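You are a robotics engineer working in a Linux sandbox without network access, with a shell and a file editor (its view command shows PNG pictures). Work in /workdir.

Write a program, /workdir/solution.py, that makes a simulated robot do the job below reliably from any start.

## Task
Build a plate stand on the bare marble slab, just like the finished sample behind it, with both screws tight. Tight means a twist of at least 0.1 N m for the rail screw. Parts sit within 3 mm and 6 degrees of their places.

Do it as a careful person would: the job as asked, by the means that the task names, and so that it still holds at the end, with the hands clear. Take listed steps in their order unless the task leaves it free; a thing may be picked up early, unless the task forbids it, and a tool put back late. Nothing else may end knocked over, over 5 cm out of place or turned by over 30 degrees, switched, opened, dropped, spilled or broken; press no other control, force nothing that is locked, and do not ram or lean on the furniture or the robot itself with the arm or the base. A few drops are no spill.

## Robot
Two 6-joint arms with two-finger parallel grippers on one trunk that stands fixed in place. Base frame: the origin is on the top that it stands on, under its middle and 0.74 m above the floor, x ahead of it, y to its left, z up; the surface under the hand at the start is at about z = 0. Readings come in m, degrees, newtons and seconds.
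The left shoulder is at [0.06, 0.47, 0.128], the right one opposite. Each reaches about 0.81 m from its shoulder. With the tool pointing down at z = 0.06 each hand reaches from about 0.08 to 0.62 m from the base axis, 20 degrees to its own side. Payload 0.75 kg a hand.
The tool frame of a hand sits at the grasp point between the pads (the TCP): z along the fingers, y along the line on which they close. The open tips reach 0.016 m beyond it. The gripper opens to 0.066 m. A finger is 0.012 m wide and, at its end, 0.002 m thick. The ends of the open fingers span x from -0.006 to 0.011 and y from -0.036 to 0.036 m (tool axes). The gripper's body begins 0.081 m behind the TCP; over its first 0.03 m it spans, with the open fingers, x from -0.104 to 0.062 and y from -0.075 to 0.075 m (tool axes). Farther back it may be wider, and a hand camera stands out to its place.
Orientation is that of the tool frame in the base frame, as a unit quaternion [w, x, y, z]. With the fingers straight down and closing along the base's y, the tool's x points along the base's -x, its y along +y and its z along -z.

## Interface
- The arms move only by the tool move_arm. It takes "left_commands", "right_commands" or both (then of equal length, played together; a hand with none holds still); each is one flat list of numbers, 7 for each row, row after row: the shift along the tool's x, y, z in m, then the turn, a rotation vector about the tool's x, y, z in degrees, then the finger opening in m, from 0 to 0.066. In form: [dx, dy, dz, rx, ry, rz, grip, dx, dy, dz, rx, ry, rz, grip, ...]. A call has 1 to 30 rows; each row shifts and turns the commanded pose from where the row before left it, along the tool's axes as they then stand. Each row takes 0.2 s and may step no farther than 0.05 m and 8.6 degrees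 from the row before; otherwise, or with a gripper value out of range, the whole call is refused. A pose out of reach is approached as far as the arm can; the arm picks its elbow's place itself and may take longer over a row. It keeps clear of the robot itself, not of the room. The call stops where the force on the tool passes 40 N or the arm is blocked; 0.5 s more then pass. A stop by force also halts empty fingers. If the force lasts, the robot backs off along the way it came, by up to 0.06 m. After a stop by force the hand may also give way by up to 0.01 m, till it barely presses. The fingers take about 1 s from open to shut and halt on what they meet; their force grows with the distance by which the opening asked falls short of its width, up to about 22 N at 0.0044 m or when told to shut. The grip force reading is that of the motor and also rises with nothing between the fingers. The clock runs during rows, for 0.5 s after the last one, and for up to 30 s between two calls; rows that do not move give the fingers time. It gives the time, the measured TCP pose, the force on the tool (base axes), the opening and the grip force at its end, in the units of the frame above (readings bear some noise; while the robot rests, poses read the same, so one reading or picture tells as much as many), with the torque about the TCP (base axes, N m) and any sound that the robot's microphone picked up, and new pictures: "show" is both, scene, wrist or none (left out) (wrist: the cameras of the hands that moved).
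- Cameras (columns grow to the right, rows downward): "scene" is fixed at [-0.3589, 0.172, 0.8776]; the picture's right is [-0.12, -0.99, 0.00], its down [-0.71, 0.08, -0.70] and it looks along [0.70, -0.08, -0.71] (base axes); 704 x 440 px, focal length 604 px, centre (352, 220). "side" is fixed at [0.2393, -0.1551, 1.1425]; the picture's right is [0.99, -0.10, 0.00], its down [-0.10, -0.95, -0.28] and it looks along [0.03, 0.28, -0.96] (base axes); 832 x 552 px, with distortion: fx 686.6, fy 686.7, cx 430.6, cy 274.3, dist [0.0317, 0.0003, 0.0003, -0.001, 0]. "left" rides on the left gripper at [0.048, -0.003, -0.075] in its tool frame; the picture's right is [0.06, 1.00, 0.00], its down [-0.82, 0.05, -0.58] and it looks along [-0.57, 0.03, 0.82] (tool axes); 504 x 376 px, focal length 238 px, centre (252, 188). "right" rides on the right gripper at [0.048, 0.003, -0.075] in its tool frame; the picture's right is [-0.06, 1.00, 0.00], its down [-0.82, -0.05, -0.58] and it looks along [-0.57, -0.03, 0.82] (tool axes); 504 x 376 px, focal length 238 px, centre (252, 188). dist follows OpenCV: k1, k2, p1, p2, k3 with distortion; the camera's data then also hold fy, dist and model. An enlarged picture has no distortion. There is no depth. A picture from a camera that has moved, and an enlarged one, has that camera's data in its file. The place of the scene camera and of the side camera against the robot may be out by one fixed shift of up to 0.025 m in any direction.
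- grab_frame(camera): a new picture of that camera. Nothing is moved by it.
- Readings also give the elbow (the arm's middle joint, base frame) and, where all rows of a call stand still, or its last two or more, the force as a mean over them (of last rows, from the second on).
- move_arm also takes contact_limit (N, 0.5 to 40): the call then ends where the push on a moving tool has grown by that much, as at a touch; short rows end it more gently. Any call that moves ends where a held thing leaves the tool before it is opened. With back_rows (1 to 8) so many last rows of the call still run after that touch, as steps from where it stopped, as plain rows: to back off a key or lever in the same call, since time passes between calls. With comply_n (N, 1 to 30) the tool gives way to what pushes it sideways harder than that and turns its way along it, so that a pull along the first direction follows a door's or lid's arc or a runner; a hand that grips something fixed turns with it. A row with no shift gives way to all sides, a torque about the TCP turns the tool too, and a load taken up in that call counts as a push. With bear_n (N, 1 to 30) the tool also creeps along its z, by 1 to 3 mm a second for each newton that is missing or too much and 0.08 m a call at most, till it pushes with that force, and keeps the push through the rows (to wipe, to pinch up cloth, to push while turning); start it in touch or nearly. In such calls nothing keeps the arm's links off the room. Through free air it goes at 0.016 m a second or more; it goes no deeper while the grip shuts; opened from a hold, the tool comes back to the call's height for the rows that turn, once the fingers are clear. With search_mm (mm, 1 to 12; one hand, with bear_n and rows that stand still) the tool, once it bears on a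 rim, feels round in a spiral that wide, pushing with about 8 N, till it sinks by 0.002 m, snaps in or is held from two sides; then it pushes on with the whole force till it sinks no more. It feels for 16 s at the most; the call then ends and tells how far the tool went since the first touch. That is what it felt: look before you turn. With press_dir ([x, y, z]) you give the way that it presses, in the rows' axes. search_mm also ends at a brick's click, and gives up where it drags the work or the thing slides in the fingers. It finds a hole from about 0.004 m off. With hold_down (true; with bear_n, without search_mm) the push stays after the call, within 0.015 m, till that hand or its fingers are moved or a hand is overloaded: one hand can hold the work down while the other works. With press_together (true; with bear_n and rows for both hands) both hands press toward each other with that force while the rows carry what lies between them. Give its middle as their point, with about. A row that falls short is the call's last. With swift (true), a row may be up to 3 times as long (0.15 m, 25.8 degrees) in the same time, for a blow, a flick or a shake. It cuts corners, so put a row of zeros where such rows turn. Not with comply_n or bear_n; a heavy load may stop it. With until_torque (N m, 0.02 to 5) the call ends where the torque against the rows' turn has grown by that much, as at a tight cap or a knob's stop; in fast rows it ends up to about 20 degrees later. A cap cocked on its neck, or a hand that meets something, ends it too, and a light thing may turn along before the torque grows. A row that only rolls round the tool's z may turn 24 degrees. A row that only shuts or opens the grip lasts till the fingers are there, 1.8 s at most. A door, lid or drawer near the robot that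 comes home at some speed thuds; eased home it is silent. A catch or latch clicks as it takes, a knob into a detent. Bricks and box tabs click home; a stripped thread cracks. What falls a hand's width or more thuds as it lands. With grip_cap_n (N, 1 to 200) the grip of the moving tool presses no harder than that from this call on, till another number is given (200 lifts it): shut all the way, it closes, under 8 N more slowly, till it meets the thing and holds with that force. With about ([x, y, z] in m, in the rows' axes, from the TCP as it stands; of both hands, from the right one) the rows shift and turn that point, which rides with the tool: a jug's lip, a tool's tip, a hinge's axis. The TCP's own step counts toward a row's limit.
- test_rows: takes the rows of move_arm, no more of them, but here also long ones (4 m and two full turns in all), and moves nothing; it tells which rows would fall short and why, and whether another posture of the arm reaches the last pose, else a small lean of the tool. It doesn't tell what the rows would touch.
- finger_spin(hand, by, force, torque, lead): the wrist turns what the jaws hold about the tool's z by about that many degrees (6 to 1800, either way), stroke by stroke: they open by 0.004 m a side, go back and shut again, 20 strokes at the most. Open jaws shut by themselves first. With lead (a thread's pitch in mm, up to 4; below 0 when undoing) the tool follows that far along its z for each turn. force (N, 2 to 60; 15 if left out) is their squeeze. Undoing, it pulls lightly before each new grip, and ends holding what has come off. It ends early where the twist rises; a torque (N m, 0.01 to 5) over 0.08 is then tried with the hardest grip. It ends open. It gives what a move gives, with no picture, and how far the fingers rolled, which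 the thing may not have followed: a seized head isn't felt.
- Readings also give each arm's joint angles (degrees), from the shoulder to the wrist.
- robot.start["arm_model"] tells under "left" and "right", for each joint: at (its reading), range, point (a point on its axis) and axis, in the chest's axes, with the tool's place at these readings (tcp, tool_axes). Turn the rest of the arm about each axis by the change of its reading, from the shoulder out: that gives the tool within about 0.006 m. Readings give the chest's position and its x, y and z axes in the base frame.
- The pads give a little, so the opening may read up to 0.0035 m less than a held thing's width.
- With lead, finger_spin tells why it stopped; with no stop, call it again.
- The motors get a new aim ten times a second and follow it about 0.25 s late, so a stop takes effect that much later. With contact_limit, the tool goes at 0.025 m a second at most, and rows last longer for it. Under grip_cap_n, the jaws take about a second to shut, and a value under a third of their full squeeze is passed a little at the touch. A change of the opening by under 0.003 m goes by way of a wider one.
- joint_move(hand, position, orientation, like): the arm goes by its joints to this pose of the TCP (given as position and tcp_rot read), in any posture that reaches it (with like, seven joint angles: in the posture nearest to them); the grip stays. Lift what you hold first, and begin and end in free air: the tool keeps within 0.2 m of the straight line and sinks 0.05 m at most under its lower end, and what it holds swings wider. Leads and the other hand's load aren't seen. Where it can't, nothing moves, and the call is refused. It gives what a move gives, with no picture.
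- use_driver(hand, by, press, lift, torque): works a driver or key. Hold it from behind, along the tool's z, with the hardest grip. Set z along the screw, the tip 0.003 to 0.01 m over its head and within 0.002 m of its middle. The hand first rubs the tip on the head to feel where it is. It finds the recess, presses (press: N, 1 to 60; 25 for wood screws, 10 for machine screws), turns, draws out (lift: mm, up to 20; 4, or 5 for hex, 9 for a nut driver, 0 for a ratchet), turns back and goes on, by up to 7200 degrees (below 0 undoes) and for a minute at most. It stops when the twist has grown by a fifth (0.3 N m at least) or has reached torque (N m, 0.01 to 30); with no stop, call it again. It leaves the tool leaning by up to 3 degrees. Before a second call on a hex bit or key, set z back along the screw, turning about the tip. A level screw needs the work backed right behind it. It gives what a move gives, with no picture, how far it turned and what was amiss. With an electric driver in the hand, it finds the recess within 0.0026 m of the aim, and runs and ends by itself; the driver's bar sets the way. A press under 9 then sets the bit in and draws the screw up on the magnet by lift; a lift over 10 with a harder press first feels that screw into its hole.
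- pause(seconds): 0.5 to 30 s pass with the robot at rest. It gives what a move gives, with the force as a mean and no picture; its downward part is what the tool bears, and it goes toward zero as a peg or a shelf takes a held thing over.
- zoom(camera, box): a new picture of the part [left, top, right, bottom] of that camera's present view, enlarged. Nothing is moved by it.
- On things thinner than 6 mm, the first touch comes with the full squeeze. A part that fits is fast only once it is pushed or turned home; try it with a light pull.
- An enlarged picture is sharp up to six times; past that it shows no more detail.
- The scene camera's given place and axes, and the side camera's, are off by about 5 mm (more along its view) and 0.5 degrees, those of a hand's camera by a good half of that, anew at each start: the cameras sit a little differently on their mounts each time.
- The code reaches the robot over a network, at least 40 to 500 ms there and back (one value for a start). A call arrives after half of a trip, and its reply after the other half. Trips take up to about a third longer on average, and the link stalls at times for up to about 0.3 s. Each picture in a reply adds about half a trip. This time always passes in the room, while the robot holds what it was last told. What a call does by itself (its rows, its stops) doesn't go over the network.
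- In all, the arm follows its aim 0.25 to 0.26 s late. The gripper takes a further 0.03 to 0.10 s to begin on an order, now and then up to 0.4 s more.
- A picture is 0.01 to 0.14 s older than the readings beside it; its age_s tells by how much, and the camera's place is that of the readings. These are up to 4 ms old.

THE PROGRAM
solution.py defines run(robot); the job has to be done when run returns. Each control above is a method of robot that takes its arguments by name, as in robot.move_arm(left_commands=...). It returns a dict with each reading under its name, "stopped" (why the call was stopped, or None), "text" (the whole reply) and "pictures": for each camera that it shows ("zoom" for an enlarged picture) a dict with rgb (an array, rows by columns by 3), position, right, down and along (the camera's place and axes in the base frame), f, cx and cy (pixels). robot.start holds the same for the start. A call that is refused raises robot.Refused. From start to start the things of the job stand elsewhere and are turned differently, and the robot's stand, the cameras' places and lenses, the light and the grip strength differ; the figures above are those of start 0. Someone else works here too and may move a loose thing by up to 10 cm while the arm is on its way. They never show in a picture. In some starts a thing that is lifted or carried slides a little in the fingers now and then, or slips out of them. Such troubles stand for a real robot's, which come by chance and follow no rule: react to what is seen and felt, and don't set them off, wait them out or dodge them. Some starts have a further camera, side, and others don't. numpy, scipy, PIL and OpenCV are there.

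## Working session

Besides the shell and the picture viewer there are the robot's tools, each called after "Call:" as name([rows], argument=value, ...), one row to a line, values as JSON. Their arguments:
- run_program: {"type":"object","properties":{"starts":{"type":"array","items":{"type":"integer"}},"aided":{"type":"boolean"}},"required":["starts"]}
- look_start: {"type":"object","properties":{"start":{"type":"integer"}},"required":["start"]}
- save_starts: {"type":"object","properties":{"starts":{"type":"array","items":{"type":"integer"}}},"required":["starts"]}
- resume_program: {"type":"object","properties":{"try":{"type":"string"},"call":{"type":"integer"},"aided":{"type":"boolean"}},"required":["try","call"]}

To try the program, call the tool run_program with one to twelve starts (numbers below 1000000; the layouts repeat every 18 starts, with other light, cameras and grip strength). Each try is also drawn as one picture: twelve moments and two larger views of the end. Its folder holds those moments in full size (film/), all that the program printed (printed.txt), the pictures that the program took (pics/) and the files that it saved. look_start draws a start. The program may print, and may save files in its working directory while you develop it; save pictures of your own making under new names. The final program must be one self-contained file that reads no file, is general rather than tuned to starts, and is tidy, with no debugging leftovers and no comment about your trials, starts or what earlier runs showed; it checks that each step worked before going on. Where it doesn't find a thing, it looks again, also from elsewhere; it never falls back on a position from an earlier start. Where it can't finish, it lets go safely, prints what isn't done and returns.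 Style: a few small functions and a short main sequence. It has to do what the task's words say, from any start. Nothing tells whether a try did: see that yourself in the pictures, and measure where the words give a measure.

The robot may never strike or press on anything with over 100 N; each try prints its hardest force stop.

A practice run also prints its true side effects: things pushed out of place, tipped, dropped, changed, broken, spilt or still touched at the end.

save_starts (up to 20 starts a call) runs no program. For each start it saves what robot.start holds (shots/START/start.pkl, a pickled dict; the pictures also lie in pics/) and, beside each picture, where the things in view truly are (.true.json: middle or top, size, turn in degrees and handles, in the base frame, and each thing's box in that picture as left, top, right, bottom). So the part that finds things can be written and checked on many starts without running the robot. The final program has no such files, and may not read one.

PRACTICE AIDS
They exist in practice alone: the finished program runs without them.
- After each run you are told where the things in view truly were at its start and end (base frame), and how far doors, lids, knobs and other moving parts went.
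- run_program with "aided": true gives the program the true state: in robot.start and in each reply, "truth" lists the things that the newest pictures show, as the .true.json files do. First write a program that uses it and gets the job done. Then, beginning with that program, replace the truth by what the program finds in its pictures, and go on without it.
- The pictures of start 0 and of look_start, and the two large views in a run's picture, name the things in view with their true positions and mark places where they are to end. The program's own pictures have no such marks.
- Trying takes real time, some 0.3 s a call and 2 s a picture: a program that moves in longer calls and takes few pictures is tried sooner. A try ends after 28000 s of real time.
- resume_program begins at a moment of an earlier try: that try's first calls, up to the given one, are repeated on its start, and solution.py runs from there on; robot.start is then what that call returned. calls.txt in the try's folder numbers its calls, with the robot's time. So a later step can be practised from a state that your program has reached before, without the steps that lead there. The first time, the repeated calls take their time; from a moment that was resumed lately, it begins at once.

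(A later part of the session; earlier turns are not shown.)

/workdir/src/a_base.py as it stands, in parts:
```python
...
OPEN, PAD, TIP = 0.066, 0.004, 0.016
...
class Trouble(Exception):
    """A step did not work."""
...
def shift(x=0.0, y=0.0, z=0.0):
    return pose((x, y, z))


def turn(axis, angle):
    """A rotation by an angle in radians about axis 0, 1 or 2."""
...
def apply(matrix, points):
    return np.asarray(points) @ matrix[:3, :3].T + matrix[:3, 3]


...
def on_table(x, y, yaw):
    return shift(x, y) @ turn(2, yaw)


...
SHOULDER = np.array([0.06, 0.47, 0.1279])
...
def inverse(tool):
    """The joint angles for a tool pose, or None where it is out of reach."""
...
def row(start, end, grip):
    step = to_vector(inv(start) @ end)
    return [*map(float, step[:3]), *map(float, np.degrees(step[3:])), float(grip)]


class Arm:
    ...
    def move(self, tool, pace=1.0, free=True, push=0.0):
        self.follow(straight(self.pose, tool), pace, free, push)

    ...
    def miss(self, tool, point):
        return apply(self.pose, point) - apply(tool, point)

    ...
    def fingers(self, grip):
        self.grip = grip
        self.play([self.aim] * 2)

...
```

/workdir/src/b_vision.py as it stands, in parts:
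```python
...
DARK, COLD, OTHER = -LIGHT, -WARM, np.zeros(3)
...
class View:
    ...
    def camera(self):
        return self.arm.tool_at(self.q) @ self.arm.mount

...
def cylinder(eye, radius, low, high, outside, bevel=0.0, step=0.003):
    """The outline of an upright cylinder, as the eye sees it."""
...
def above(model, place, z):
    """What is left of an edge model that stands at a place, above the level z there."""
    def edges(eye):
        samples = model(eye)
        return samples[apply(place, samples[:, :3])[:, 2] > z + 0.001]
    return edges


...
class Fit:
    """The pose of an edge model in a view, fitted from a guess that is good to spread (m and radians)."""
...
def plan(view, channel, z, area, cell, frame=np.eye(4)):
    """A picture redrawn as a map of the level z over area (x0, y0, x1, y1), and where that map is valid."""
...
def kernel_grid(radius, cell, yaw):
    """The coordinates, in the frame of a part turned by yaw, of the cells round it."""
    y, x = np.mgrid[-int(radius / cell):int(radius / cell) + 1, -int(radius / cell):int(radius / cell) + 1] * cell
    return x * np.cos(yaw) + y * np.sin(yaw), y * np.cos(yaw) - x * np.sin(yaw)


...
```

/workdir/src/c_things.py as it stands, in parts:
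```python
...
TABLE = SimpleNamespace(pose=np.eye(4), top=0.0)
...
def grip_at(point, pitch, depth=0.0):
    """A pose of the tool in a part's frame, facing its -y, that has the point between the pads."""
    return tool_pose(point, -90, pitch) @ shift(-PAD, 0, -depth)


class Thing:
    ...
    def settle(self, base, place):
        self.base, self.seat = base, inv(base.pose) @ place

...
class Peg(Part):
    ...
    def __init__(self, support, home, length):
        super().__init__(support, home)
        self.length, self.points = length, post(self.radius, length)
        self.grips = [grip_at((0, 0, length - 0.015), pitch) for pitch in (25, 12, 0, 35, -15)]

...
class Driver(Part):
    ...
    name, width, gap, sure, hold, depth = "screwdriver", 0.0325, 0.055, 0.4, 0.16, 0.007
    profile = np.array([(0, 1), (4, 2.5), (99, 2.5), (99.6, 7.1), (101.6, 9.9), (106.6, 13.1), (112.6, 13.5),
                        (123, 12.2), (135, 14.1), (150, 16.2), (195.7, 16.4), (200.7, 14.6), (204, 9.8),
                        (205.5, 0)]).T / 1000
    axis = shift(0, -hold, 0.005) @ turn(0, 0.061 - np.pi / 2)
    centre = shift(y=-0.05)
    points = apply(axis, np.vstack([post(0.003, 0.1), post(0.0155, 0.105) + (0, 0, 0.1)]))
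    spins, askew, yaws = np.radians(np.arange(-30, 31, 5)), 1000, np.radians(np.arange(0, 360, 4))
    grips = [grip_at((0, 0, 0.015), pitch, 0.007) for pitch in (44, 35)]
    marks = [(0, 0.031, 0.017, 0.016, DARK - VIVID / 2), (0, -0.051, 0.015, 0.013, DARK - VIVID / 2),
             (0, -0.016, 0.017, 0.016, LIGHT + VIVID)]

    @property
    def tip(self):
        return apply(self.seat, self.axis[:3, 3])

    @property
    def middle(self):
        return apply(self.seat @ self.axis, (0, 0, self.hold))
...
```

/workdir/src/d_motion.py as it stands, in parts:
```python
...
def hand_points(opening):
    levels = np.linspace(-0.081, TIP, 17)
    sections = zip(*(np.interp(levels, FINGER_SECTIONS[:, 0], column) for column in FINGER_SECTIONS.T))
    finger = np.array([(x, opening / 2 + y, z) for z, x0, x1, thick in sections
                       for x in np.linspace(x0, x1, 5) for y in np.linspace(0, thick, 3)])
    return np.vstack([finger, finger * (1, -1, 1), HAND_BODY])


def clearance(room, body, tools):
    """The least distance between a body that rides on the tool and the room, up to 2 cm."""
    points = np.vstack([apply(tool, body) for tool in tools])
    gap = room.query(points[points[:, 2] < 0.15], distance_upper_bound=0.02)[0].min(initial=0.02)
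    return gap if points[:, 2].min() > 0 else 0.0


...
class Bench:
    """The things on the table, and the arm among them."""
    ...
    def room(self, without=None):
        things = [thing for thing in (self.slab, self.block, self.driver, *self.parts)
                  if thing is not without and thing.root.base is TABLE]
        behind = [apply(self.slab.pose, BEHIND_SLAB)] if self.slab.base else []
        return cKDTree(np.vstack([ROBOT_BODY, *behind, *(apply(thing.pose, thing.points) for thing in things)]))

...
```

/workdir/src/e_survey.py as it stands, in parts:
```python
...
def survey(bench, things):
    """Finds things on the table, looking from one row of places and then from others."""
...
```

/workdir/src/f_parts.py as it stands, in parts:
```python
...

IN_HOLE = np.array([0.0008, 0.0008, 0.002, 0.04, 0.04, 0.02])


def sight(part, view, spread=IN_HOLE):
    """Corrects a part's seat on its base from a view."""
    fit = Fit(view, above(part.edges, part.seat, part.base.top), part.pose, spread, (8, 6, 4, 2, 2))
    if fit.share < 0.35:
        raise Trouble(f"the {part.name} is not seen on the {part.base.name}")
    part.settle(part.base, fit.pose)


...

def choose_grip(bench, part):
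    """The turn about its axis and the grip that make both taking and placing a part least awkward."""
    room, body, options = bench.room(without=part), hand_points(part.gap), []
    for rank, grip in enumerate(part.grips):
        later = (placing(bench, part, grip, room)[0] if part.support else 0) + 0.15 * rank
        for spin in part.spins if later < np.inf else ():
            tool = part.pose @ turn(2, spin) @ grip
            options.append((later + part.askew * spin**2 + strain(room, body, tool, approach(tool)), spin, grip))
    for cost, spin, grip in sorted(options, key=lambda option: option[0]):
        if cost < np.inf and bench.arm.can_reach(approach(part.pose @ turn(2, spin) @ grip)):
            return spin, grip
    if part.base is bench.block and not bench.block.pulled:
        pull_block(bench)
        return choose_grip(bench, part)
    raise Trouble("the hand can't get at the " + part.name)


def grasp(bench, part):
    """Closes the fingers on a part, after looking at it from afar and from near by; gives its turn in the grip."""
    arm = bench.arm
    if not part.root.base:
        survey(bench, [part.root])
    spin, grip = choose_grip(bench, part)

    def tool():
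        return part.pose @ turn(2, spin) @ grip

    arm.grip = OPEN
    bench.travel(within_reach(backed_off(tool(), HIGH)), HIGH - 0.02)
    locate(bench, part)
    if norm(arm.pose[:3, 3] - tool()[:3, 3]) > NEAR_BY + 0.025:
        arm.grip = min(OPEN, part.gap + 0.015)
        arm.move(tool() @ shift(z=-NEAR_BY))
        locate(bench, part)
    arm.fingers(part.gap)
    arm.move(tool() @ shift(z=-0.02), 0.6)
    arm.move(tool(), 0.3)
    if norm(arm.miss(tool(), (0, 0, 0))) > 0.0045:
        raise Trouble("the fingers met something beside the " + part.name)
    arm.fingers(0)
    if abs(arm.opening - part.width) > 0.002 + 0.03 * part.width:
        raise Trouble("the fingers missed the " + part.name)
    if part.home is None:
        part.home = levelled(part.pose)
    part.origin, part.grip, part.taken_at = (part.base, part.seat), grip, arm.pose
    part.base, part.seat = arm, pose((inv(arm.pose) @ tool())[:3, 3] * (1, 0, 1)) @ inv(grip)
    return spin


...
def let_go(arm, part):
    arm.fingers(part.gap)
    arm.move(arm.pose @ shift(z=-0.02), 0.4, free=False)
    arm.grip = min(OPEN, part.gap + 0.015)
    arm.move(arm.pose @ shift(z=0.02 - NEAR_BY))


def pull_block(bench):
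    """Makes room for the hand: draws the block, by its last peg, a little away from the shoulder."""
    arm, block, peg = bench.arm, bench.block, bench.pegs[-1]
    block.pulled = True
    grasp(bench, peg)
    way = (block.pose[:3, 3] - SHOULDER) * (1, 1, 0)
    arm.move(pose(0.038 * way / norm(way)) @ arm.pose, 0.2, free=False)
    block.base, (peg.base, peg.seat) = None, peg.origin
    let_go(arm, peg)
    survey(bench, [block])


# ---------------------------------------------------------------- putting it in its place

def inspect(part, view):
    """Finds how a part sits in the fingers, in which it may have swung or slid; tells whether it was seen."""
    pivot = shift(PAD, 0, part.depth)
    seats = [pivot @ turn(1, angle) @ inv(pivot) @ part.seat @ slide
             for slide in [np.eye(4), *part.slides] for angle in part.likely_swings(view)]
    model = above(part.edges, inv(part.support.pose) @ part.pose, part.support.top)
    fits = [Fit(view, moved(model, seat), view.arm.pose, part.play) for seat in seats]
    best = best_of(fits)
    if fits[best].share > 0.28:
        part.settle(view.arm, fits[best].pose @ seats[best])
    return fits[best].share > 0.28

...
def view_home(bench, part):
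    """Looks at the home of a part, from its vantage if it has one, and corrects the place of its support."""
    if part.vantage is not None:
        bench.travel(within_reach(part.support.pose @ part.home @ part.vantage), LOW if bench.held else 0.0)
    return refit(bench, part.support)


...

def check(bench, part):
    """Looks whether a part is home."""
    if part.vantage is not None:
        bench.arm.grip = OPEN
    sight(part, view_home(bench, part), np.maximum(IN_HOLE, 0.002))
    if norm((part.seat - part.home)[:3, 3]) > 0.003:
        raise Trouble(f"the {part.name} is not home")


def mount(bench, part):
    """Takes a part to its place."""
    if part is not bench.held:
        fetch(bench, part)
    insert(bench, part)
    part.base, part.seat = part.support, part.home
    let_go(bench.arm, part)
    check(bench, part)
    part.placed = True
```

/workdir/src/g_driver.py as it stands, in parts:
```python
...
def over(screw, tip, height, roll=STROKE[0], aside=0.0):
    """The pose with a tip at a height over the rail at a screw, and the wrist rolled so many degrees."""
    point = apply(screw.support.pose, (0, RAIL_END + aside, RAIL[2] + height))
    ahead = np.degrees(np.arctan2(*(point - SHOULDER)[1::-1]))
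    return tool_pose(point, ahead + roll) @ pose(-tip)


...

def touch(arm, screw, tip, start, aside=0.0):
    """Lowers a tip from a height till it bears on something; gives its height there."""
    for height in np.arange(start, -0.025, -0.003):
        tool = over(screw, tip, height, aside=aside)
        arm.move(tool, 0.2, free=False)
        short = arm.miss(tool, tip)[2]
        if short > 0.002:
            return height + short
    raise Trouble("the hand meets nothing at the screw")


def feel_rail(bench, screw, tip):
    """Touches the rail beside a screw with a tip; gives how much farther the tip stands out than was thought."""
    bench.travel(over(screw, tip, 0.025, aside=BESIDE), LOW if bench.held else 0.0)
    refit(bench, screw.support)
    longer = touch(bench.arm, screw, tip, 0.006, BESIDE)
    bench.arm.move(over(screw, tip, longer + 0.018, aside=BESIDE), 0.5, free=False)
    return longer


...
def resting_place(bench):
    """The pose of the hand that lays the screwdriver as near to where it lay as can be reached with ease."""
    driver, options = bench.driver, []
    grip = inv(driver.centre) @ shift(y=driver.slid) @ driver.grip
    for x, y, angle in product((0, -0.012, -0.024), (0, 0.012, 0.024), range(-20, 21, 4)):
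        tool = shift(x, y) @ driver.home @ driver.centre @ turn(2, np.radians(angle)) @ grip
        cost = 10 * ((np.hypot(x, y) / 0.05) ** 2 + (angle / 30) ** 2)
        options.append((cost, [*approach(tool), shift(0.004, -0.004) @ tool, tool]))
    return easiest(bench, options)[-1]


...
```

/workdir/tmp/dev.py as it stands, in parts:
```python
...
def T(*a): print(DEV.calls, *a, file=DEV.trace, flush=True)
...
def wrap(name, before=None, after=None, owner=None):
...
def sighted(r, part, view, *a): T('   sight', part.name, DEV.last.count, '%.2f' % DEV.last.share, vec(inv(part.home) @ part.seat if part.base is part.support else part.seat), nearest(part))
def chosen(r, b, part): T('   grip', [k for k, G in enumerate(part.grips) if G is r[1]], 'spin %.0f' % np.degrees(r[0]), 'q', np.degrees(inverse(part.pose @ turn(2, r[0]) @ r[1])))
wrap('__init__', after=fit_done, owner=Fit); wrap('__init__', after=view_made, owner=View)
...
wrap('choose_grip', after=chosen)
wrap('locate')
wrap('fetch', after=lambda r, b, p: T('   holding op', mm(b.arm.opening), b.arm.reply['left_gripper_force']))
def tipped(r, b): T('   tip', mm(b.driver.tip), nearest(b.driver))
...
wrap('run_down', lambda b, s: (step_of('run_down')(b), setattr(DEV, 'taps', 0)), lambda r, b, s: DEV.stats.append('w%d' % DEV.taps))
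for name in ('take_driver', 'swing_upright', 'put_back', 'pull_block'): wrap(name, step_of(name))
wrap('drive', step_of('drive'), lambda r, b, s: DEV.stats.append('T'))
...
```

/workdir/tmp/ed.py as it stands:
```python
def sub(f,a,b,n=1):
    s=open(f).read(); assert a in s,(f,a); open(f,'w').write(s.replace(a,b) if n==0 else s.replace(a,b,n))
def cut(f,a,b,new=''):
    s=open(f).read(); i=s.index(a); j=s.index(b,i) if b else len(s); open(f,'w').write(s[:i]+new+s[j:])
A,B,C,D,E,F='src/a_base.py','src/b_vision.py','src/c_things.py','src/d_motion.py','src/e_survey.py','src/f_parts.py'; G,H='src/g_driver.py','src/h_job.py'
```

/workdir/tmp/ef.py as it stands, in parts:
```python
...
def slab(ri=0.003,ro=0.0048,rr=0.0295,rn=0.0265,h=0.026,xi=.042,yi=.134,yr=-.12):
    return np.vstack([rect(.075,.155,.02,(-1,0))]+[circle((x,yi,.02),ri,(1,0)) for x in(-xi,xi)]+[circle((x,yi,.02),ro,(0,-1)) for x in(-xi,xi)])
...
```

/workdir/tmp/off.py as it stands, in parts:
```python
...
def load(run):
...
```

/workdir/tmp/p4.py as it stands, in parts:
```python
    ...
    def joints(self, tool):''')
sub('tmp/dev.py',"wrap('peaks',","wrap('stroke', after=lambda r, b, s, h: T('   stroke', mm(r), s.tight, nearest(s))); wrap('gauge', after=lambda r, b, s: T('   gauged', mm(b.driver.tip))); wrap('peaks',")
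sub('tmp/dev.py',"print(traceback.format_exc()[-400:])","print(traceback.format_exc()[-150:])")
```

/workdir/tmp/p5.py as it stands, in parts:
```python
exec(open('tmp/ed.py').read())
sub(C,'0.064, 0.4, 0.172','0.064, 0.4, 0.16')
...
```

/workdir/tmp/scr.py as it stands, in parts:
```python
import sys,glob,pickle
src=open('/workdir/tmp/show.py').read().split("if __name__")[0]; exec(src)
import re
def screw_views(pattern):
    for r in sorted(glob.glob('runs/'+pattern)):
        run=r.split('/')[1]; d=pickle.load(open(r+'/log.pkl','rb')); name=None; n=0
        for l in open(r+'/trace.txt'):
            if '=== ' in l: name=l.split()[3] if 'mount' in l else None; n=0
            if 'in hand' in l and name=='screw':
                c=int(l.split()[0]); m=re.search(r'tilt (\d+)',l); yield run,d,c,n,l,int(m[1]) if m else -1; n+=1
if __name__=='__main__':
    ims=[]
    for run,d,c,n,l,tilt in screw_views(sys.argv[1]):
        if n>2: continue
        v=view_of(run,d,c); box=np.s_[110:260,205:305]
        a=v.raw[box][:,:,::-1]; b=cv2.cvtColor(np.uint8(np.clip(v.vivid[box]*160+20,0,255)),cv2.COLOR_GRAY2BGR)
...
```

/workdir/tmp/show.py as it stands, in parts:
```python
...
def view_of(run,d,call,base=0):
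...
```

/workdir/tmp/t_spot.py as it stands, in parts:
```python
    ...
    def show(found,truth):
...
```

```bash
cd /workdir && cat > tmp/plan2.py <<'EOF'
exec(open('/workdir/tmp/off.py').read())
import re,time
L={}
for f in sorted(glob.glob('/workdir/runs/0[3-5]*_start*/trace.txt')):
    s=int(f.split('_start')[1].split('/')[0])%18; t=open(f).read()
    m=re.search(r'calibrated \[.*?\] \[(.*?)\]',t); n=re.search(r'survey beaker \[(.*?)\] rail \[(.*?)\] rail \[(.*?)\] block \[(.*?)\]',t)
    if m and n: L[s]=[np.array(m.group(1).split(),float)[[0,1,5]]]+[np.array(g.split(),float) for g in n.groups()]
P=lambda v:on_table(v[0]/1000,v[1]/1000,np.radians(v[2]))
class FakeArm:
    pose=np.eye(4)
    def can_reach(s,t): return True
def bench_of(s):
    b=Bench(FakeArm())
    for t,v in zip([b.slab,b.beaker,*b.rails,b.block],L[s]): t.settle(TABLE,P(v))
    return b
if __name__=='__main__' and len(sys.argv)>1:
    step=float(sys.argv[1])/1000
    def pull_block(b):
        way=(b.block.pose[:3,3]-SHOULDER)*(1,1,0); b.block.seat=pose(step*way/norm(way))@b.block.seat; out.append('PULL')
        b.block.pulled=out.count('PULL')>=3
    for s in map(int,sys.argv[2:]):
        b=bench_of(s); out=[]
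        for p in b.parts[:3]: p.base,p.seat=p.support,p.home
        for p in b.parts[3:]:
            if p.name=='peg': p.grips=p.grips[:4]
            try:
                spin,grip=choose_grip(b,p); k=[i for i,G in enumerate(p.grips) if G is grip][0]
                tool=p.pose@turn(2,spin)@grip; room=b.room(without=p); c=clearance(room,hand_points(p.gap),[tool])
                out.append('%s%d q%d,%d,%d,%d c%d'%(p.name[0],k,*np.degrees(inverse(tool)[[1,2,3,4]]),c*1000))
            except Trouble as e: out.append(p.name.upper()+'!!')
            p.base,p.seat=p.support,p.home
        gap=cKDTree(apply(b.slab.pose,b.slab.points)).query(apply(b.block.pose,b.block.points))[0].min()
        print(s,L[s][4],'slab gap %.0f'%(gap*1000),' | '.join(out),flush=True)
EOF
(python3 tmp/plan2.py 19 5 9 0 1 2 3 4 6 7 > tmp/o1 &  python3 tmp/plan2.py 19 11 13 8 10 12 14 15 16 17 > tmp/o2; wait; cat tmp/o1 tmp/o2)
```

```text
5 [204.6 320.2   0.9] slab gap 45 s0 q1,124,0,53 c10 | s0 q-1,128,0,52 c9 | p0 q-30,147,27,65 c18 | p1 q-29,144,10,57 c17 | p1 q-25,141,9,54 c17 | p2 q-13,130,0,62 c18 | p1 q-15,133,2,50 c20 | p1 q-39,158,11,54 c16 | p2 q-26,150,0,56 c18 | p2 q-20,145,0,54 c18 | p2 q-14,140,0,53 c18 | p1 q-15,142,0,41 c16
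9 [107.1 292.    1.7] slab gap 33 s0 q0,127,0,52 c6 | s0 q0,127,0,52 c10 | p1 q-52,155,5,66 c17 | p1 q-42,151,7,61 c20 | p1 q-34,147,6,56 c20 | p1 q-26,142,5,53 c20 | p1 q-19,136,0,50 c20 | p2 q-41,158,0,63 c18 | p2 q-31,153,0,57 c18 | p2 q-22,147,0,55 c18 | p2 q-15,141,0,53 c18 | p2 q-8,134,0,53 c18
0 [233.5 333.8  13.3] slab gap 57 s0 q3,121,0,54 c10 | s0 q1,124,0,53 c9 | p0 q-31,148,28,62 c18 | p1 q-28,143,9,56 c17 | p1 q-23,140,8,53 c17 | p2 q-11,128,0,62 c18 | p1 q-12,131,1,49 c20 | p1 q-38,157,10,52 c16 | p2 q-23,148,0,55 c18 | p2 q-17,143,0,54 c18 | p2 q-11,137,0,53 c18 | p1 q-12,139,-1,40 c16
1 [289.1 378.6 -11.2] slab gap 85 s0 q1,125,0,53 c10 | s0 q-4,132,0,52 c10 | p0 q-5,126,24,70 c18 | p1 q-12,130,13,60 c17 | p1 q-12,130,13,59 c17 | p2 q-8,125,0,62 c18 | p1 q-13,131,1,50 c20 | p1 q-17,143,-15,51 c15 | p2 q-15,141,0,53 c17 | p2 q-14,140,0,53 c18 | p2 q-12,138,0,53 c18 | p1 q-16,143,0,41 c16
2 [317.1 394.   -1.6] slab gap 94 s0 q5,119,0,54 c10 | s0 q0,126,0,53 c10 | p0 q-4,124,25,69 c18 | p1 q-9,127,13,59 c17 | p1 q-9,127,13,58 c17 | p2 q-4,121,0,63 c18 | p1 q-8,126,1,49 c20 | p1 q-13,140,15,52 c16 | p2 q-11,138,0,53 c18 | p2 q-10,136,0,53 c18 | p2 q-7,134,0,53 c18 | p2 q-4,130,0,54 c18
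3 [216.3 344.  -20.9] slab gap 82 s0 q-4,132,0,52 c10 | s0 q-9,137,0,51 c10 | p0 q-15,136,24,71 c18 | p1 q-22,139,13,61 c17 | p1 q-22,139,12,59 c17 | p2 q-16,133,0,62 c18 | p1 q-20,138,0,50 c20 | p1 q-28,152,-14,55 c15 | p2 q-26,150,0,55 c18 | p2 q-23,148,0,55 c18 | p2 q-20,145,0,54 c18 | p2 q-15,141,0,53 c18
4 [305.  366.5  -0.3] slab gap 93 s0 q6,117,0,55 c10 | s0 q2,124,0,53 c10 | p0 q-8,129,26,66 c18 | p1 q-11,129,13,58 c17 | p1 q-10,128,12,56 c17 | p2 q-4,120,0,63 c18 | p1 q-7,125,0,50 c20 | p1 q-16,143,15,51 c16 | p2 q-12,139,0,53 c18 | p2 q-10,136,0,53 c18 | p2 q-7,133,0,53 c18 | p2 q-3,128,0,54 c18
6 [403.4 318.1 -24.8] slab gap 24 s0 q18,100,0,60 c10 | s0 q11,111,0,57 c10 | p0 q18,93,23,78 c18 | p1 q10,102,-12,63 c15 | p1 q11,102,13,65 c17 | p2 q12,99,0,68 c18 | p1 q6,107,1,53 c20 | p1 q6,116,-14,52 c15 | p2 q8,113,0,57 c17 | p2 q7,114,0,57 c17 | p2 q8,114,0,57 c17 | p2 q9,112,0,58 c18
7 [291.3 351.   -2.3] slab gap 67 s0 q6,118,0,55 c10 | s0 q1,124,0,53 c10 | p0 q-10,131,27,65 c18 | p1 q-13,131,13,57 c17 | p1 q-11,130,12,56 c17 | p2 q-4,121,0,63 c18 | p1 q-8,126,-1,50 c20 | p1 q-18,145,14,51 c16 | p2 q-14,140,0,53 c18 | p2 q-11,137,0,53 c18 | p2 q-7,134,0,53 c18 | p2 q-3,129,0,54 c18
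11 [195.6 341.2  -6.1] slab gap 74 s0 q-3,130,0,52 c10 | s0 q-6,134,0,51 c9 | p0 q-27,146,26,69 c18 | p1 q-31,145,12,60 c17 | p1 q-28,143,10,57 c17 | p2 q-17,134,0,63 c18 | p1 q-20,138,0,50 c20 | p1 q-40,158,13,58 c16 | p2 q-31,153,0,57 c18 | p2 q-25,149,0,55 c18 | p2 q-19,145,0,54 c18 | p1 q-21,147,1,42 c16
13 [ 94.  209.5  10.1] slab gap 15 s0 q11,111,0,57 c6 | s0 q13,108,0,58 c10 | p0 q-45,155,3,45 c18 | p1 q-26,142,0,52 c20 | p1 q-18,136,0,50 c20 | p1 q-11,130,0,49 c20 | p1 q-5,123,0,50 c20 | p1 q-28,152,1,44 c16 | p1 q-20,146,2,41 c16 | p2 q-6,132,0,53 c18 | p2 q0,125,0,54 c18 | p2 q5,117,0,56 c18
8 [238.1 319.3 -33.6] slab gap 70 s0 q-1,129,0,52 c10 | s0 q-7,136,0,51 c10 | p0 q-6,126,23,72 c18 | p1 q-13,132,13,61 c17 | p1 q-14,132,13,59 c17 | p2 q-11,128,0,62 c18 | p1 q-16,134,-1,50 c20 | p1 q-19,145,-14,50 c15 | p2 q-17,143,0,54 c17 | p2 q-17,143,0,54 c18 | p2 q-15,141,0,53 c18 | p1 q-20,146,1,41 c16
10 [294.2 323.   -0.5] slab gap 42 s0 q10,113,0,56 c10 | s0 q6,118,0,54 c10 | p0 q-10,131,28,62 c18 | p1 q-12,130,12,56 c17 | p1 q-9,127,11,54 c17 | p2 q-1,118,0,63 c18 | p1 q-4,122,1,50 c20 | p1 q-17,144,14,48 c16 | p2 q-11,137,0,53 c18 | p2 q-7,134,0,53 c18 | p2 q-4,129,0,54 c18 | p2 q0,124,0,55 c18
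12 [281.7 315.1  10.5] slab gap 27 s0 q11,111,0,57 c10 | s0 q8,115,0,55 c9 | p0 q-18,139,29,58 c18 | p1 q-16,134,10,53 c17 | p1 q-12,130,9,52 c17 | p2 q-2,118,0,63 c18 | p1 q-4,121,-1,50 c20 | p1 q-23,149,11,46 c16 | p2 q-13,139,0,53 c18 | p2 q-8,134,0,53 c18 | p2 q-3,128,0,54 c18 | p2 q1,122,0,55 c18
14 [256.2 353.   11. ] slab gap 61 s0 q4,121,0,54 c10 | s0 q1,125,0,53 c9 | p0 q-39,152,7,42 c9 | p1 q-23,140,11,56 c17 | p1 q-20,137,10,54 c17 | p2 q-9,127,0,62 c18 | p1 q-12,130,-1,49 c20 | p1 q-32,154,12,51 c16 | p2 q-21,146,0,54 c18 | p2 q-16,142,0,53 c18 | p2 q-11,137,0,53 c18 | p2 q-5,131,0,53 c18
15 [328.1 359.8  -1.8] slab gap 76 s0 q10,113,0,56 c10 | s0 q5,120,0,54 c10 | p0 q-3,123,26,66 c18 | p1 q-7,125,13,58 c17 | p1 q-6,123,12,57 c17 | p2 q0,116,0,63 c18 | p1 q-3,121,0,50 c20 | p1 q-11,138,15,50 c16 | p2 q-8,134,0,53 c18 | p2 q-6,132,0,53 c18 | p2 q-3,128,0,54 c18 | p2 q0,124,0,55 c18
16 [302.2 301.2  -3.9] slab gap 22 s0 q13,108,0,57 c10 | s0 q8,115,0,56 c10 | p0 q-7,128,28,62 c18 | p1 q-8,126,12,56 c17 | p1 q-6,124,11,55 c17 | p2 q1,114,0,64 c18 | p1 q-1,118,1,50 c20 | p1 q-14,141,14,48 c16 | p2 q-7,134,0,53 c18 | p2 q-4,130,0,54 c18 | p2 q0,126,0,54 c18 | p2 q3,120,0,55 c18
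17 [324.7 382.3   1.6] slab gap 90 s0 q8,115,0,55 c10 | s0 q3,122,0,54 c10 | p0 q-4,125,26,67 c18 | p1 q-8,126,13,58 c17 | p1 q-7,125,12,57 c17 | p2 q-2,118,0,63 c18 | p1 q-5,123,0,50 c20 | p1 q-13,140,15,51 c16 | p2 q-10,136,0,53 c18 | p2 q-8,134,0,53 c18 | p2 q-5,131,0,54 c18 | p2 q-1,127,0,54 c18
```

```bash
cd /workdir && grep -A22 "=== mount peg 10" runs/058_start77/trace.txt | cut -c1-260; for f in runs/058_start*/trace.txt; do echo $f $(grep -c "test_rows" $f) $(grep "=== pull" $f); done;  grep -B8 -A40 "=== pull" runs/058_start81/trace.txt | cut -c1-230 | head -70
```

```text
678 === mount peg 10
679    ! test_rows left hand would fall short: row 11, 12 (row 11: the arm would meet the robot's body; short by 0.024 m and 0.0 degrees; no clear posture reaches the last pose from here; it does with the tool turned by [-26.0, 15.0, -5.0] degrees about the ba
680    ! test_rows left hand would fall short: row 11, 12 (row 11: the arm would meet the robot's body; short by 0.024 m and 0.0 degrees; no clear posture reaches the last pose from here) F None
681    ! test_rows left hand would fall short: row 11, 12 (row 11: the arm would meet the robot's body; short by 0.024 m and 0.0 degrees; no clear posture reaches the last pose from here) F None
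682    ! test_rows left hand would fall short: row 11, 12 (row 11: the arm would meet the robot's body; short by 0.016 m and 0.0 degrees; another posture of the arm reaches the last pose) F None
683    ! test_rows left hand would fall short: row 11, 12 (row 11: the arm would meet the robot's body; short by 0.023 m and 0.0 degrees; no clear posture reaches the last pose from here) F None
684    ! test_rows left hand would fall short: row 12, 13, 14 (row 12: the arm would meet the robot's body; short by 0.025 m and 0.0 degrees; no clear posture reaches the last pose from here) F None
685    ! test_rows left hand would fall short: row 12, 13, 14 (row 12: the arm would meet the robot's body; short by 0.025 m and 0.0 degrees; no clear posture reaches the last pose from here) F None
686    ! test_rows left hand would fall short: row 13, 14, 15 (row 13: the arm would meet the robot's body; short by 0.017 m and 0.0 degrees; no clear posture reaches the last pose from here) F None
687    ! test_rows left hand would fall short: row 12 (row 12: the arm would meet the robot's body; short by 0.012 m and 0.0 degrees; another posture of the arm reaches the last pose) F None
688    ! test_rows left hand would fall short: row 11, 13, 14 (row 11: the arm would meet the robot's body; short by 0.004 m and 0.0 degrees; no clear posture reaches the last pose from here) F None
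689    ! test_rows left hand would fall short: row 12, 13, 14 (row 12: the arm would meet the robot's body; short by 0.01 m and 0.0 degrees; no clear posture reaches the last pose from here) F None
690    ! test_rows left hand would fall short: row 13, 14, 15 (row 13: the arm would meet the robot's body; short by 0.019 m and 0.0 degrees; no clear posture reaches the last pose from here) F None
691    ! test_rows left hand would fall short: row 10, 11 (row 10: the arm would meet the robot's body; short by 0.006 m and 0.0 degrees; no clear posture reaches the last pose from here) F None
692    ! test_rows left hand would fall short: row 13, 14 (row 13: the arm would meet the robot's body; short by 0.019 m and 0.0 degrees; no clear posture reaches the last pose from here) F None
693    ! test_rows left hand would fall short: row 13, 14, 15 (row 13: the arm would meet the robot's body; short by 0.004 m and 0.0 degrees; no clear posture reaches the last pose from here; it does with the tool turned by [-26.0, 15.0, 4.0] degrees about the
694    ! test_rows left hand would fall short: row 13, 14, 15 (row 13: the arm would meet the robot's body; short by 0.005 m and 0.0 degrees; no clear posture reaches the last pose from here) F None
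695    ! test_rows left hand would fall short: row 11, 12, 13 (row 11: the arm would meet the robot's body; short by 0.022 m and 0.0 degrees; no clear posture reaches the last pose from here) F None
696    ! test_rows left hand would fall short: row 13, 14, 15 (row 13: the arm would meet the robot's body; short by 0.022 m and 0.0 degrees; no clear posture reaches the last pose from here) F None
697    ! test_rows left hand would fall short: row 11 (row 11: the arm would meet the robot's body; short by 0.019 m and 0.0 degrees; no clear posture reaches the last pose from here; it does with the tool turned by [-26.0, 15.0, 5.0] degrees about the base ax
698    ! test_rows left hand would fall short: row 12, 13, 14 (row 12: the arm would meet the robot's body; short by 0.018 m and 0.0 degrees; no clear posture reaches the last pose from here) F None
699    ! test_rows left hand would fall short: row 10, 11 (row 10: the arm would meet the robot's body; short by 0.017 m and 0.0 degrees; no clear posture reaches the last pose from here) F None
700    ! test_rows left hand would fall short: row 12, 13, 14 (row 12: the arm would meet the robot's body; short by 0.021 m and 0.0 degrees; no clear posture reaches the last pose from here) F None
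runs/058_start55/trace.txt 0
runs/058_start58/trace.txt 0
runs/058_start66/trace.txt 0
runs/058_start68/trace.txt 0
runs/058_start70/trace.txt 0
runs/058_start73/trace.txt 0
runs/058_start74/trace.txt 0
runs/058_start77/trace.txt 26
runs/058_start81/trace.txt 60 656 === pull_block
runs/058_start84/trace.txt 0
runs/058_start85/trace.txt 0
runs/058_start86/trace.txt 0
649    ! test_rows left hand would fall short: row 9, 10, 11, 12, 13, 14 (row 9: the arm would meet the robot's body; short by 0.014 m and 2.0 degrees; no clear posture reaches the last pose from here) F None
650    ! test_rows left hand would fall short: row 12, 13, 14, 15, 16 (row 12: the arm would meet the robot's body; short by 0.005 m and 2.0 degrees; no clear posture reaches the last pose from here) F None
651    ! test_rows left hand would fall short: row 12, 13, 14, 15 (row 12: the arm would meet the robot's body; short by 0.004 m and 2.0 degrees; no clear posture reaches the last pose from here) F None
652    ! test_rows left hand would fall short: row 12, 13, 14, 15 (row 12: the arm would meet the robot's body; short by 0.016 m and 7.0 degrees; no clear posture reaches the last pose from here) F None
653    ! test_rows left hand would fall short: row 11, 12, 13 (row 11: the arm would meet the robot's body; short by 0.026 m and 0.0 degrees; no clear posture reaches the last pose from here) F None
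654    ! test_rows left hand would fall short: row 12, 13, 14 (row 12: the arm would meet the robot's body; short by 0.024 m and 0.0 degrees; no clear posture reaches the last pose from here) F None
655    ! test_rows left hand would fall short: row 11, 12, 13 (row 11: the arm would meet the robot's body; short by 0.005 m and 2.0 degrees; no clear posture reaches the last pose from here) F None
656    ! test_rows left hand would fall short: row 12, 13, 14, 15 (row 12: the arm would meet the robot's body; short by 0.013 m and 8.0 degrees; no clear posture reaches the last pose from here) F None
656 === pull_block
657    grip [2] spin 0 q [ 84.3  -9.7 135.9   0.1  53.9  -3.6]
660    refit block #0 122 0.80 [ 0.  -0.   1.2  0.  -0.1  0.2]
660    sight peg 37 0.86 [-24.1 -71.8   6.7   0.    0.1   0. ] true [ 75. 223.] z[ 6. 71.] tilt 0 yaw 91.0
680 survey block [111.3 265.9   4.2]
681    grip [2] spin 0 q [ 80.8 -33.8 154.8   0.   59.   -5. ]
681    grip [2] spin 0 q [ 80.8 -33.8 154.8   0.   59.   -5. ]
684    refit block #0 220 0.67 [ 0.4  0.   0.9  0.1 -0.1 -0.2]
684    sight peg 23 0.53 [-24.5  72.1   6.5  -0.6   0.6   0. ] true [ 75. 334.] z[ 6. 71.] tilt 0 yaw 92.0
689    holding op 8.6 32.4
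693    refit rail #0 47 0.80 [ 0.  -0.2  0.1 -0.  -0.  -0.1]
693    in hand True #0 17 0.65 [ 0.2  0.7 -0.3  0.4 -0.1 -0. ] [ 5.9  0.2 49.5] true [205.   5.] z[ 61. 126.] tilt 1 yaw 104.0
694      hv [-0.  0. 20.] at [-1.5  0.3 15.4] F [0.5, -1.2, 3.2] op 8.6
695      hv [ 0.1 -0.  28. ] at [-0.8  0.3 27.8] F [0.0, 0.8, -5.1] op 8.6
696      hv [-0.  0. 20.] at [-0.6 -0.5 17.8] F [0.7, -0.9, 3.1] op 8.6
697      to [ 0. -0. 10.] at [ 0.2 -0.3  7.5] F [0.7, -4.3, 3.0] op 8.6
698      to [-0.   0.   4.5] at [ 0.1 -0.5  3.6] F [1.3, 0.3, 2.7] op 8.6
699      to [ 0.  0. -1.] at [ 0.3 -0.6 -0.2] F [1.7, -4.6, 11.6] op 8.6
699    lower True -0.2
703    refit rail #0 65 0.89 [-0.   0.2  0.2  0.  -0.   0.1]
703    sight peg 20 0.47 [-0.4 -0.2  0.6  0.   0.6 -0. ] true [207.   5.] z[23. 88.] tilt 0 yaw 103.0
703 === mount peg 11
704    grip [2] spin 0 q [ 81.9 -24.9 149.   -0.2  56.   -4. ]
708    refit block #0 218 0.73 [-0.2  2.5  1.1  0.2 -0.1 -0.1]
708    sight peg 20 0.47 [-24.1  36.    6.1   0.1   0.    0. ] true [ 77. 300.] z[ 6. 71.] tilt 0 yaw 93.0
713    holding op 8.6 33.2
717    refit rail #0 55 0.92 [ 0.  -0.1  0.1  0.  -0.  -0. ]
717    in hand True #3 17 0.55 [ 0.4  7.7  0.7  9.3 -0.1 -0. ] [11.9  0.4 46.9] true [206.  42.] z[ 62. 127.] tilt 1 yaw 105.0
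718      hv [-0. -0. 20.] at [ 1.1  0.2 18.4] F [3.2, -9.4, 0.3] op 8.6
719      hv [ 0.1 -0.  28. ] at [-2.8 -1.5 27.4] F [-0.2, 0.2, -4.7] op 8.6
720      hv [-0. -0. 20.] at [ 1.6  0.4 17.9] F [-1.2, 0.8, 0.7] op 8.6
721      hv [ 0.1 -0.  28. ] at [-3.2 -0.7 27.1] F [-0.1, -0.6, -5.8] op 8.6
722      hv [-0. -0. 20.] at [ 1.7 -0.9 20.4] F [0.1, -1.4, 3.7] op 8.6
723      hv [ 0.1 -0.  28. ] at [-0.7 -0.9 28.1] F [-0.6, -1.1, -4.6] op 8.6
724      hv [-0. -0. 20.] at [-0.2  1.1 19.7] F [0.3, -2.1, 3.2] op 8.6
725      hv [ 0.1 -0.  28. ] at [-1.   0.4 28. ] F [1.0, -1.9, -3.5] op 8.6
726      hv [-0. -0. 20.] at [ 0.9 -0.7 19.5] F [-0.4, -0.4, 2.3] op 8.6
727      hv [ 0.1 -0.  28. ] at [-0.9 -1.4 28.4] F [-0.4, -0.1, -4.6] op 8.6
728      hv [-0. -0. 20.] at [ 0.7  0.  20.7] F [0.6, -2.6, 3.5] op 8.6
729      to [-0. -0. 10.] at [ 1.  -0.8 15.1] F [-0.5, 1.4, 10.1] op 8.6
729    lower False 15.1
```

```bash
cd /workdir && cat tmp/show.py; cat tmp/scr6.py | head -30
```

```text
#!/usr/bin/env python3
"""show.py RUN cols scale call[:where][@x,y,w] ... -> tmp/a.png with the best fit of each kind in these calls"""
import sys,pickle,glob,numpy as np,cv2
exec(open('/workdir/tmp/off.py').read().split('def load(')[0])
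def vec(M): e=to_vector(M); return np.r_[e[:3]*1000,np.degrees(e[3:])].round(2)
def view_of(run,d,call,base=0):
    f=sorted(glob.glob(f'/workdir/runs/{run}/pics/*_left.png')+glob.glob(f'/workdir/runs/{run}/pics/*_zoom.png'),key=lambda n:int(n.split('/')[-1].split('_')[0])); calls=[i+1 for i,l in enumerate(d['log']) if 'view' in l[2]]
    f=f[len(f)-len(calls)+calls.index(call)]
    m=d['log'][call-1][2]['view']; rgb=cv2.imread(f)[:,:,::-1]
    arm=SimpleNamespace(q=m['q'],opening=m['opening'],mount=m['mount'],pose=m['camera']@inv(m['mount'])); arm.tool_at=lambda q:arm.pose
    v=View(arm,dict(rgb=rgb,f=m['f'],cx=m['centre'][0]+.5,cy=m['centre'][1]+.5)); v.raw=rgb; return v
exec('def draw'+open('/workdir/tmp/off.py').read().split('def draw')[1].split('def commands')[0])
if __name__=='__main__':
    ims=[]; run=sys.argv[1]; k0=float(sys.argv[3])
    for a in sys.argv[4:]:
        if '/' in a: run,a=a.split('/')
        run=glob.glob(f'/workdir/runs/{run}*')[0].split('/')[-1]
        d=pickle.load(open(f'/workdir/runs/{run}/log.pkl','rb'))
        a,_,box=a.partition('@'); call,_,where=a.partition(':'); call=int(call); v=view_of(run,d,call); best={}
        k=k0
        if box: x,y,w=map(int,box.split(',')); k=k0*504/w
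        for f in d['fits']:
            if f['call']==call and where in f['where'] and f['count']>=best.get(f['where'],f)['count']: best[f['where']]=f
        im=draw(v,k=k,gamma=.85)
        c0=v.clear
        for f in best.values():
            v.clear=c0 if f.get('clear') is None else np.unpackbits(f['clear'])[:c0.size].reshape(c0.shape); im=draw(v,f['placed'],lambda e:f['edges'],k=k,im=im)
        if box: im=im[max(0,int((y-w*.373)*k)):int((y+w*.373)*k),max(0,int((x-w/2)*k)):int((x+w/2)*k)].copy()
        cv2.putText(im,run[:3]+' '+str(call),(4,16),0,.6,(0,255,255),2); ims.append(im)
    sheet(ims,int(sys.argv[2]))
import sys
exec(open('/workdir/tmp/scr.py').read().split('\nif __name__')[0])
ims=[]
for a in sys.argv[1:]:
    run,c=a.split('/'); c=int(c); d=pickle.load(open(f'runs/{run}/log.pkl','rb')); v=view_of(run,d,c)
    f=[f for f in d['fits'] if f['call']==c and 'inspect' in f['where']][0]
    im=draw(v,f['placed'],lambda e:f['edges'],k=3,gamma=1)[120*3:240*3,215*3:295*3]
    g=lambda ch:cv2.resize(cv2.cvtColor(np.uint8(np.clip(ch,0,255)),cv2.COLOR_GRAY2BGR),None,fx=3,fy=3,interpolation=cv2.INTER_CUBIC)[120*3:240*3,215*3:295*3]
    ims.append(np.hstack([im,g(v.vivid*160+20),g(v.warm*250+20)]))
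    p=plan(v,v.warm,0.0415,(0.0015,-0.0015,0.0195,0.0015),0.00025,v.arm.pose)[0].mean(0); print(a,p[::2].round(2))
sheet(ims,2)
```

```bash
cd /workdir && cat > tmp/hole.py <<'EOF'
import sys
exec(open('/workdir/tmp/show.py').read().split("\nif __name__")[0])
full=[];empty=[];wrong=[]
def dark(v,P):
    drawn,valid=plan(v,v.bright,0.015,(-0.0095,-0.0095,0.0105,0.0105),0.001,P)
    x,y=kernel_grid(0.01,0.001,0); r=np.hypot(x,y)[:20,:20]
    return np.median(drawn[r<0.0035])/np.median(drawn[(r>0.0065)&(r<0.01)])
for run in sorted(glob.glob('/workdir/runs/058_start*')):
    run=run.split('/')[-1]; d=pickle.load(open(f'/workdir/runs/{run}/log.pkl','rb'))
    fs=[f for f in d['fits'] if f['where']=='check/sight']
    pegs=fs[-10:]; row=[]
    for k,f in enumerate(pegs):
        v=view_of(run,d,f['call']); P=v.camera@f['guess']
        a=dark(v,P); full.append(a); b=np.nan
        if k%5<4:
            Q=P@shift(y=0.038); b=dark(v,Q); empty.append(b)
            wrong.append(Fit(v,above(lambda e:cylinder(e,0.005,0,0.105 if k<5 else 0.065,OTHER,0.002),shift(z=0.005),0.02),Q,np.maximum(IN_HOLE,0.002),(8,6,4,2,2)).share)
        row.append('%.2f/%.2f'%(a,b))
    print(run,*row)
print(np.percentile(full,[0,2,10,50]),np.percentile(empty,[50,90,98,100]),np.percentile(wrong,[10,50,90,100]))
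EOF
python3 tmp/hole.py
```

```text
058_start55 0.35/nan 0.34/0.02 0.41/0.03 0.39/0.00 0.28/nan 0.39/0.02 0.33/0.01 0.33/0.01 0.30/0.00 0.29/nan
058_start58 0.30/nan 0.32/0.01 0.35/0.01 0.41/0.00 0.30/nan 0.34/0.02 0.37/0.00 0.36/0.00 0.29/0.00 0.25/nan
058_start66 0.32/nan 0.30/0.10 0.45/0.07 0.47/0.00 0.31/nan 0.64/0.01 1.01/0.00 0.87/0.00 0.64/0.00 0.40/nan
058_start68 0.23/nan 0.23/nan 0.33/nan 0.31/0.00 0.22/nan 0.24/0.01 0.27/0.00 0.24/0.00 0.22/0.00 0.20/nan
058_start70 0.48/nan 0.50/nan 0.61/0.02 0.70/0.00 0.49/nan 0.81/0.03 0.75/0.00 0.78/0.00 0.46/0.00 0.76/nan
058_start73 0.36/nan 0.33/nan 0.45/0.00 0.55/0.00 0.37/nan 0.54/0.02 0.77/0.01 0.64/0.00 0.40/0.00 0.55/nan
058_start74 0.51/nan 0.44/0.00 0.58/0.00 0.65/0.00 0.43/nan 0.50/0.03 0.71/0.00 0.55/0.00 0.54/0.00 0.49/nan
058_start77 0.48/nan 0.57/0.01 0.57/0.00 0.90/0.00 0.64/nan 4.15/0.01 1.04/0.00 0.83/0.00 0.70/0.00 0.53/nan
058_start81 0.44/0.01 0.39/0.02 0.43/0.01 0.37/0.01 0.31/nan 0.49/0.02 0.44/0.01 0.44/0.01 0.36/0.01 0.35/nan
058_start84 0.36/nan 0.34/nan 0.41/nan 0.45/nan 0.30/nan 0.35/0.01 0.45/0.01 0.37/0.00 0.35/0.00 0.32/nan
058_start85 0.50/nan 0.47/nan 0.52/nan 0.57/nan 0.52/nan 0.60/0.00 0.56/0.01 0.72/0.00 0.78/0.00 0.92/nan
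058_start86 0.32/nan 0.32/0.02 0.39/0.01 0.47/0.00 0.26/nan 0.39/0.01 0.39/0.00 0.35/0.00 0.30/0.01 0.26/nan
[0.2  0.22 0.29 0.42] [nan nan nan nan] [0.12 0.18 0.32 0.39]/workdir/tmp/hole.py:7: RuntimeWarning: invalid value encountered in scalar divide
  return np.median(drawn[r<0.0035])/np.median(drawn[(r>0.0065)&(r<0.01)])
```

```bash
cd /workdir && cp -r src old/src_1340 && cat > tmp/p6.py <<'EOF'
exec(open('tmp/ed.py').read())
sub(C,"for pitch in (25, 12, 0, 35, -15)]","for pitch in (25, 12, 0, 35)]")
sub(C,"""    grips = [grip_at((0, 0, 0.015), pitch, 0.007) for pitch in (44, 35)]
""","""    grips = [grip_at((0, 0, 0.015), pitch, 0.007) for pitch in (44, 35)]
    top_grips = [grip_at((0, 0, 0.026), pitch, TIP) for pitch in (35, 44, 25)]
""")
sub(F,"def choose_grip(bench, part):","def choose_grip(bench, part, grips):")
sub(F,"enumerate(part.grips)","enumerate(grips)")
sub(F,"""        return choose_grip(bench, part)
""","""        return choose_grip(bench, part, grips)
    if grips is bench.driver.grips:
        roll_driver(bench)
""")
sub(F,'''def grasp(bench, part):
    """Closes the fingers on a part, after looking at it from afar and from near by; gives its turn in the grip."""
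''','''def reach_for(bench, part, grips):
    """Brings the open fingers round a part, after looking at it from afar and from near by; gives turn and grip."""
''')
sub(F,"spin, grip = choose_grip(bench, part)\n","spin, grip = choose_grip(bench, part, grips)\n")
sub(F,'''        raise Trouble("the fingers met something beside the " + part.name)
    arm.fingers(0)
''','''        raise Trouble("the fingers met something beside the " + part.name)
    return spin, grip


def grasp(bench, part):
    """Closes the fingers on a part; gives its turn in the grip."""
    arm, (spin, grip) = bench.arm, reach_for(bench, part, part.grips)
    arm.fingers(0)
''')
sub(F,'''    part.base, part.seat = arm, pose((inv(arm.pose) @ tool())[:3, 3] * (1, 0, 1)) @ inv(grip)
''','''    off = inv(arm.pose) @ part.pose @ turn(2, spin) @ grip
    part.base, part.seat = arm, pose(off[:3, 3] * (1, 0, 1)) @ inv(grip)
''')
cut(F,"def pull_block(bench):","# ---------------------------------------------------------------- putting it",'''def pull_block(bench):
    """Makes room for the hand: draws the block, by a peg near its middle, a little away from the shoulder."""
    arm, block = bench.arm, bench.block
    peg = min((peg for peg in bench.pegs if peg.base is block), key=lambda peg: abs(peg.seat[1, 3]))
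    block.pulled = True
    grasp(bench, peg)
    way = (block.pose[:3, 3] - SHOULDER) * (1, 1, 0)
    arm.move(pose(0.038 * way / norm(way)) @ arm.pose, 0.2, free=False)
    block.base, (peg.base, peg.seat) = None, peg.origin
    let_go(arm, peg)
    survey(bench, [block])


def roll_driver(bench):
    """Makes room for the fingers: rolls the screwdriver, by the top of its handle, away from the slab beside it."""
    arm, driver, slab = bench.arm, bench.driver, bench.slab.pose
    reach_for(bench, driver, driver.top_grips)
    arm.fingers(driver.width + 0.003)
    way = np.sign(LANE - apply(inv(slab), driver.pose[:3, 3])[0]) * slab[:3, 0]
    driver.base = None
    arm.move(pose(0.028 * way) @ arm.pose, 0.2, free=False)
    let_go(arm, driver)


''')
sub(F,"IN_HOLE = np.array([0.0008, 0.0008, 0.002, 0.04, 0.04, 0.02])\n","IN_HOLE = np.array([0.0008, 0.0008, 0.002, 0.04, 0.04, 0.02])\nLANE = 0.16  # how far behind the slab's middle the table is free, halfway to the sample\n")
cut(F,"def check(bench, part):","def mount(",'''def shows_black(view, part):
    """Whether the hole of a part is still to be seen, black in the wood round it."""
    drawn, _ = plan(view, view.bright, part.entry, (-0.01, -0.01, 0.01, 0.01), 0.001, part.support.pose @ part.home)
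    return np.median(drawn[8:13, 8:13]) < 0.1 * np.median(drawn)


def check(bench, part):
    """Looks whether a part is home."""
    if part.vantage is not None:
        bench.arm.grip = OPEN
    view = view_home(bench, part)
    sight(part, view, np.maximum(IN_HOLE, 0.002))
    if norm((part.seat - part.home)[:3, 3]) > 0.003 or part.name == "peg" and shows_black(view, part):
        raise Trouble(f"the {part.name} is not home")


''')
cut(G,"def touch(arm","def feel_rail",'''def touch(arm, screw, tip, start, aside=0.0):
    """Lowers a tip from a height till it bears on something and stays behind; gives its height there."""
    before = 0.002
    for height in np.arange(start, -0.025, -0.003):
        tool = over(screw, tip, height, aside=aside)
        arm.move(tool, 0.2, free=False)
        short = arm.miss(tool, tip)[2]
        if short > max(0.002, before + 0.0015):
            return height + short
        before = short
    raise Trouble("the hand meets nothing at the screw")


''')
sub(G,"product((0, -0.012, -0.024), (0, 0.012, 0.024)","product((0, -0.012, -0.024, 0.018), (0, 0.012, 0.024)")
sub('tmp/dev.py',"def chosen(r, b, part): T('   grip', [k for k, G in enumerate(part.grips)","def chosen(r, b, part, grips): T('   grip', [k for k, G in enumerate(grips)")
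sub('tmp/dev.py',"'put_back', 'pull_block')","'put_back', 'pull_block', 'roll_driver')")
sub('tmp/dev.py',"wrap('locate')\n","wrap('locate'); wrap('shows_black', after=lambda r, v, p: r and T('   BLACK'))\n")
EOF
python3 tmp/p6.py && python3 - <<'EOF'
import pickle,glob,numpy as np,re
# lag sequence in touches of earlier runs
exec(open('/workdir/tmp/off.py').read().split('def load(')[0])
for f in glob.glob('/workdir/runs/058*/trace.txt'):
    for l in open(f):
        m=re.match(r'(\d+)\s+touch (\S+) aside -15',l)
        if m and float(m.group(2))>3: print(f,l.strip())
EOF
grep -B3 -A6 "touch 8.1" runs/058*/trace.txt | cut -c1-200
```

```text
/workdir/runs/058_start73/trace.txt 240    touch 8.1 aside -15.0 miss [ 1.3 -0.4  0. ] true [412. 120.] z[14. 46.] tilt 0 yaw 135.0
runs/058_start73/trace.txt-237    refit slab #0 154 0.93 [ 0.   0.2 -0.1 -0.  -0.   0. ]
runs/058_start73/trace.txt-237    sight rail 205 0.87 [ 0.  -0.3  0.2 -0.  -0.   0. ] true [405.  16.] z[18. 38.] tilt 0 yaw 86.0
runs/058_start73/trace.txt-239    refit rail #0 48 0.92 [-0.7 -0.5  0.3  0.  -0.  -0. ]
runs/058_start73/trace.txt:240    touch 8.1 aside -15.0 miss [ 1.3 -0.4  0. ] true [412. 120.] z[14. 46.] tilt 0 yaw 135.0
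runs/058_start73/trace.txt-248    touch -1.7 aside 0 miss [0.4 0.3 0. ] true [412. 120.] z[14. 46.] tilt 0 yaw 134.0
runs/058_start73/trace.txt-253    refit slab #0 149 0.90 [0.5 0.6 0.  0.  0.  0. ]
runs/058_start73/trace.txt-253    sight rail 208 0.88 [ 0.  -0.1  0.4  0.1  0.   0. ] true [405.  16.] z[18. 38.] tilt 0 yaw 86.0
runs/058_start73/trace.txt-255    refit rail #0 42 0.88 [-0.4 -0.9 -0.1 -0.  -0.   0.1]
runs/058_start73/trace.txt-259    touch -1.0 aside -15.0 miss [0.1 0.8 0. ] true [412. 120.] z[14. 46.] tilt 0 yaw 134.0
runs/058_start73/trace.txt-264    touch 7.5 aside 0 miss [-0.1 -0.5  0. ] true [412. 120.] z[14. 46.] tilt 0 yaw 134.0
```

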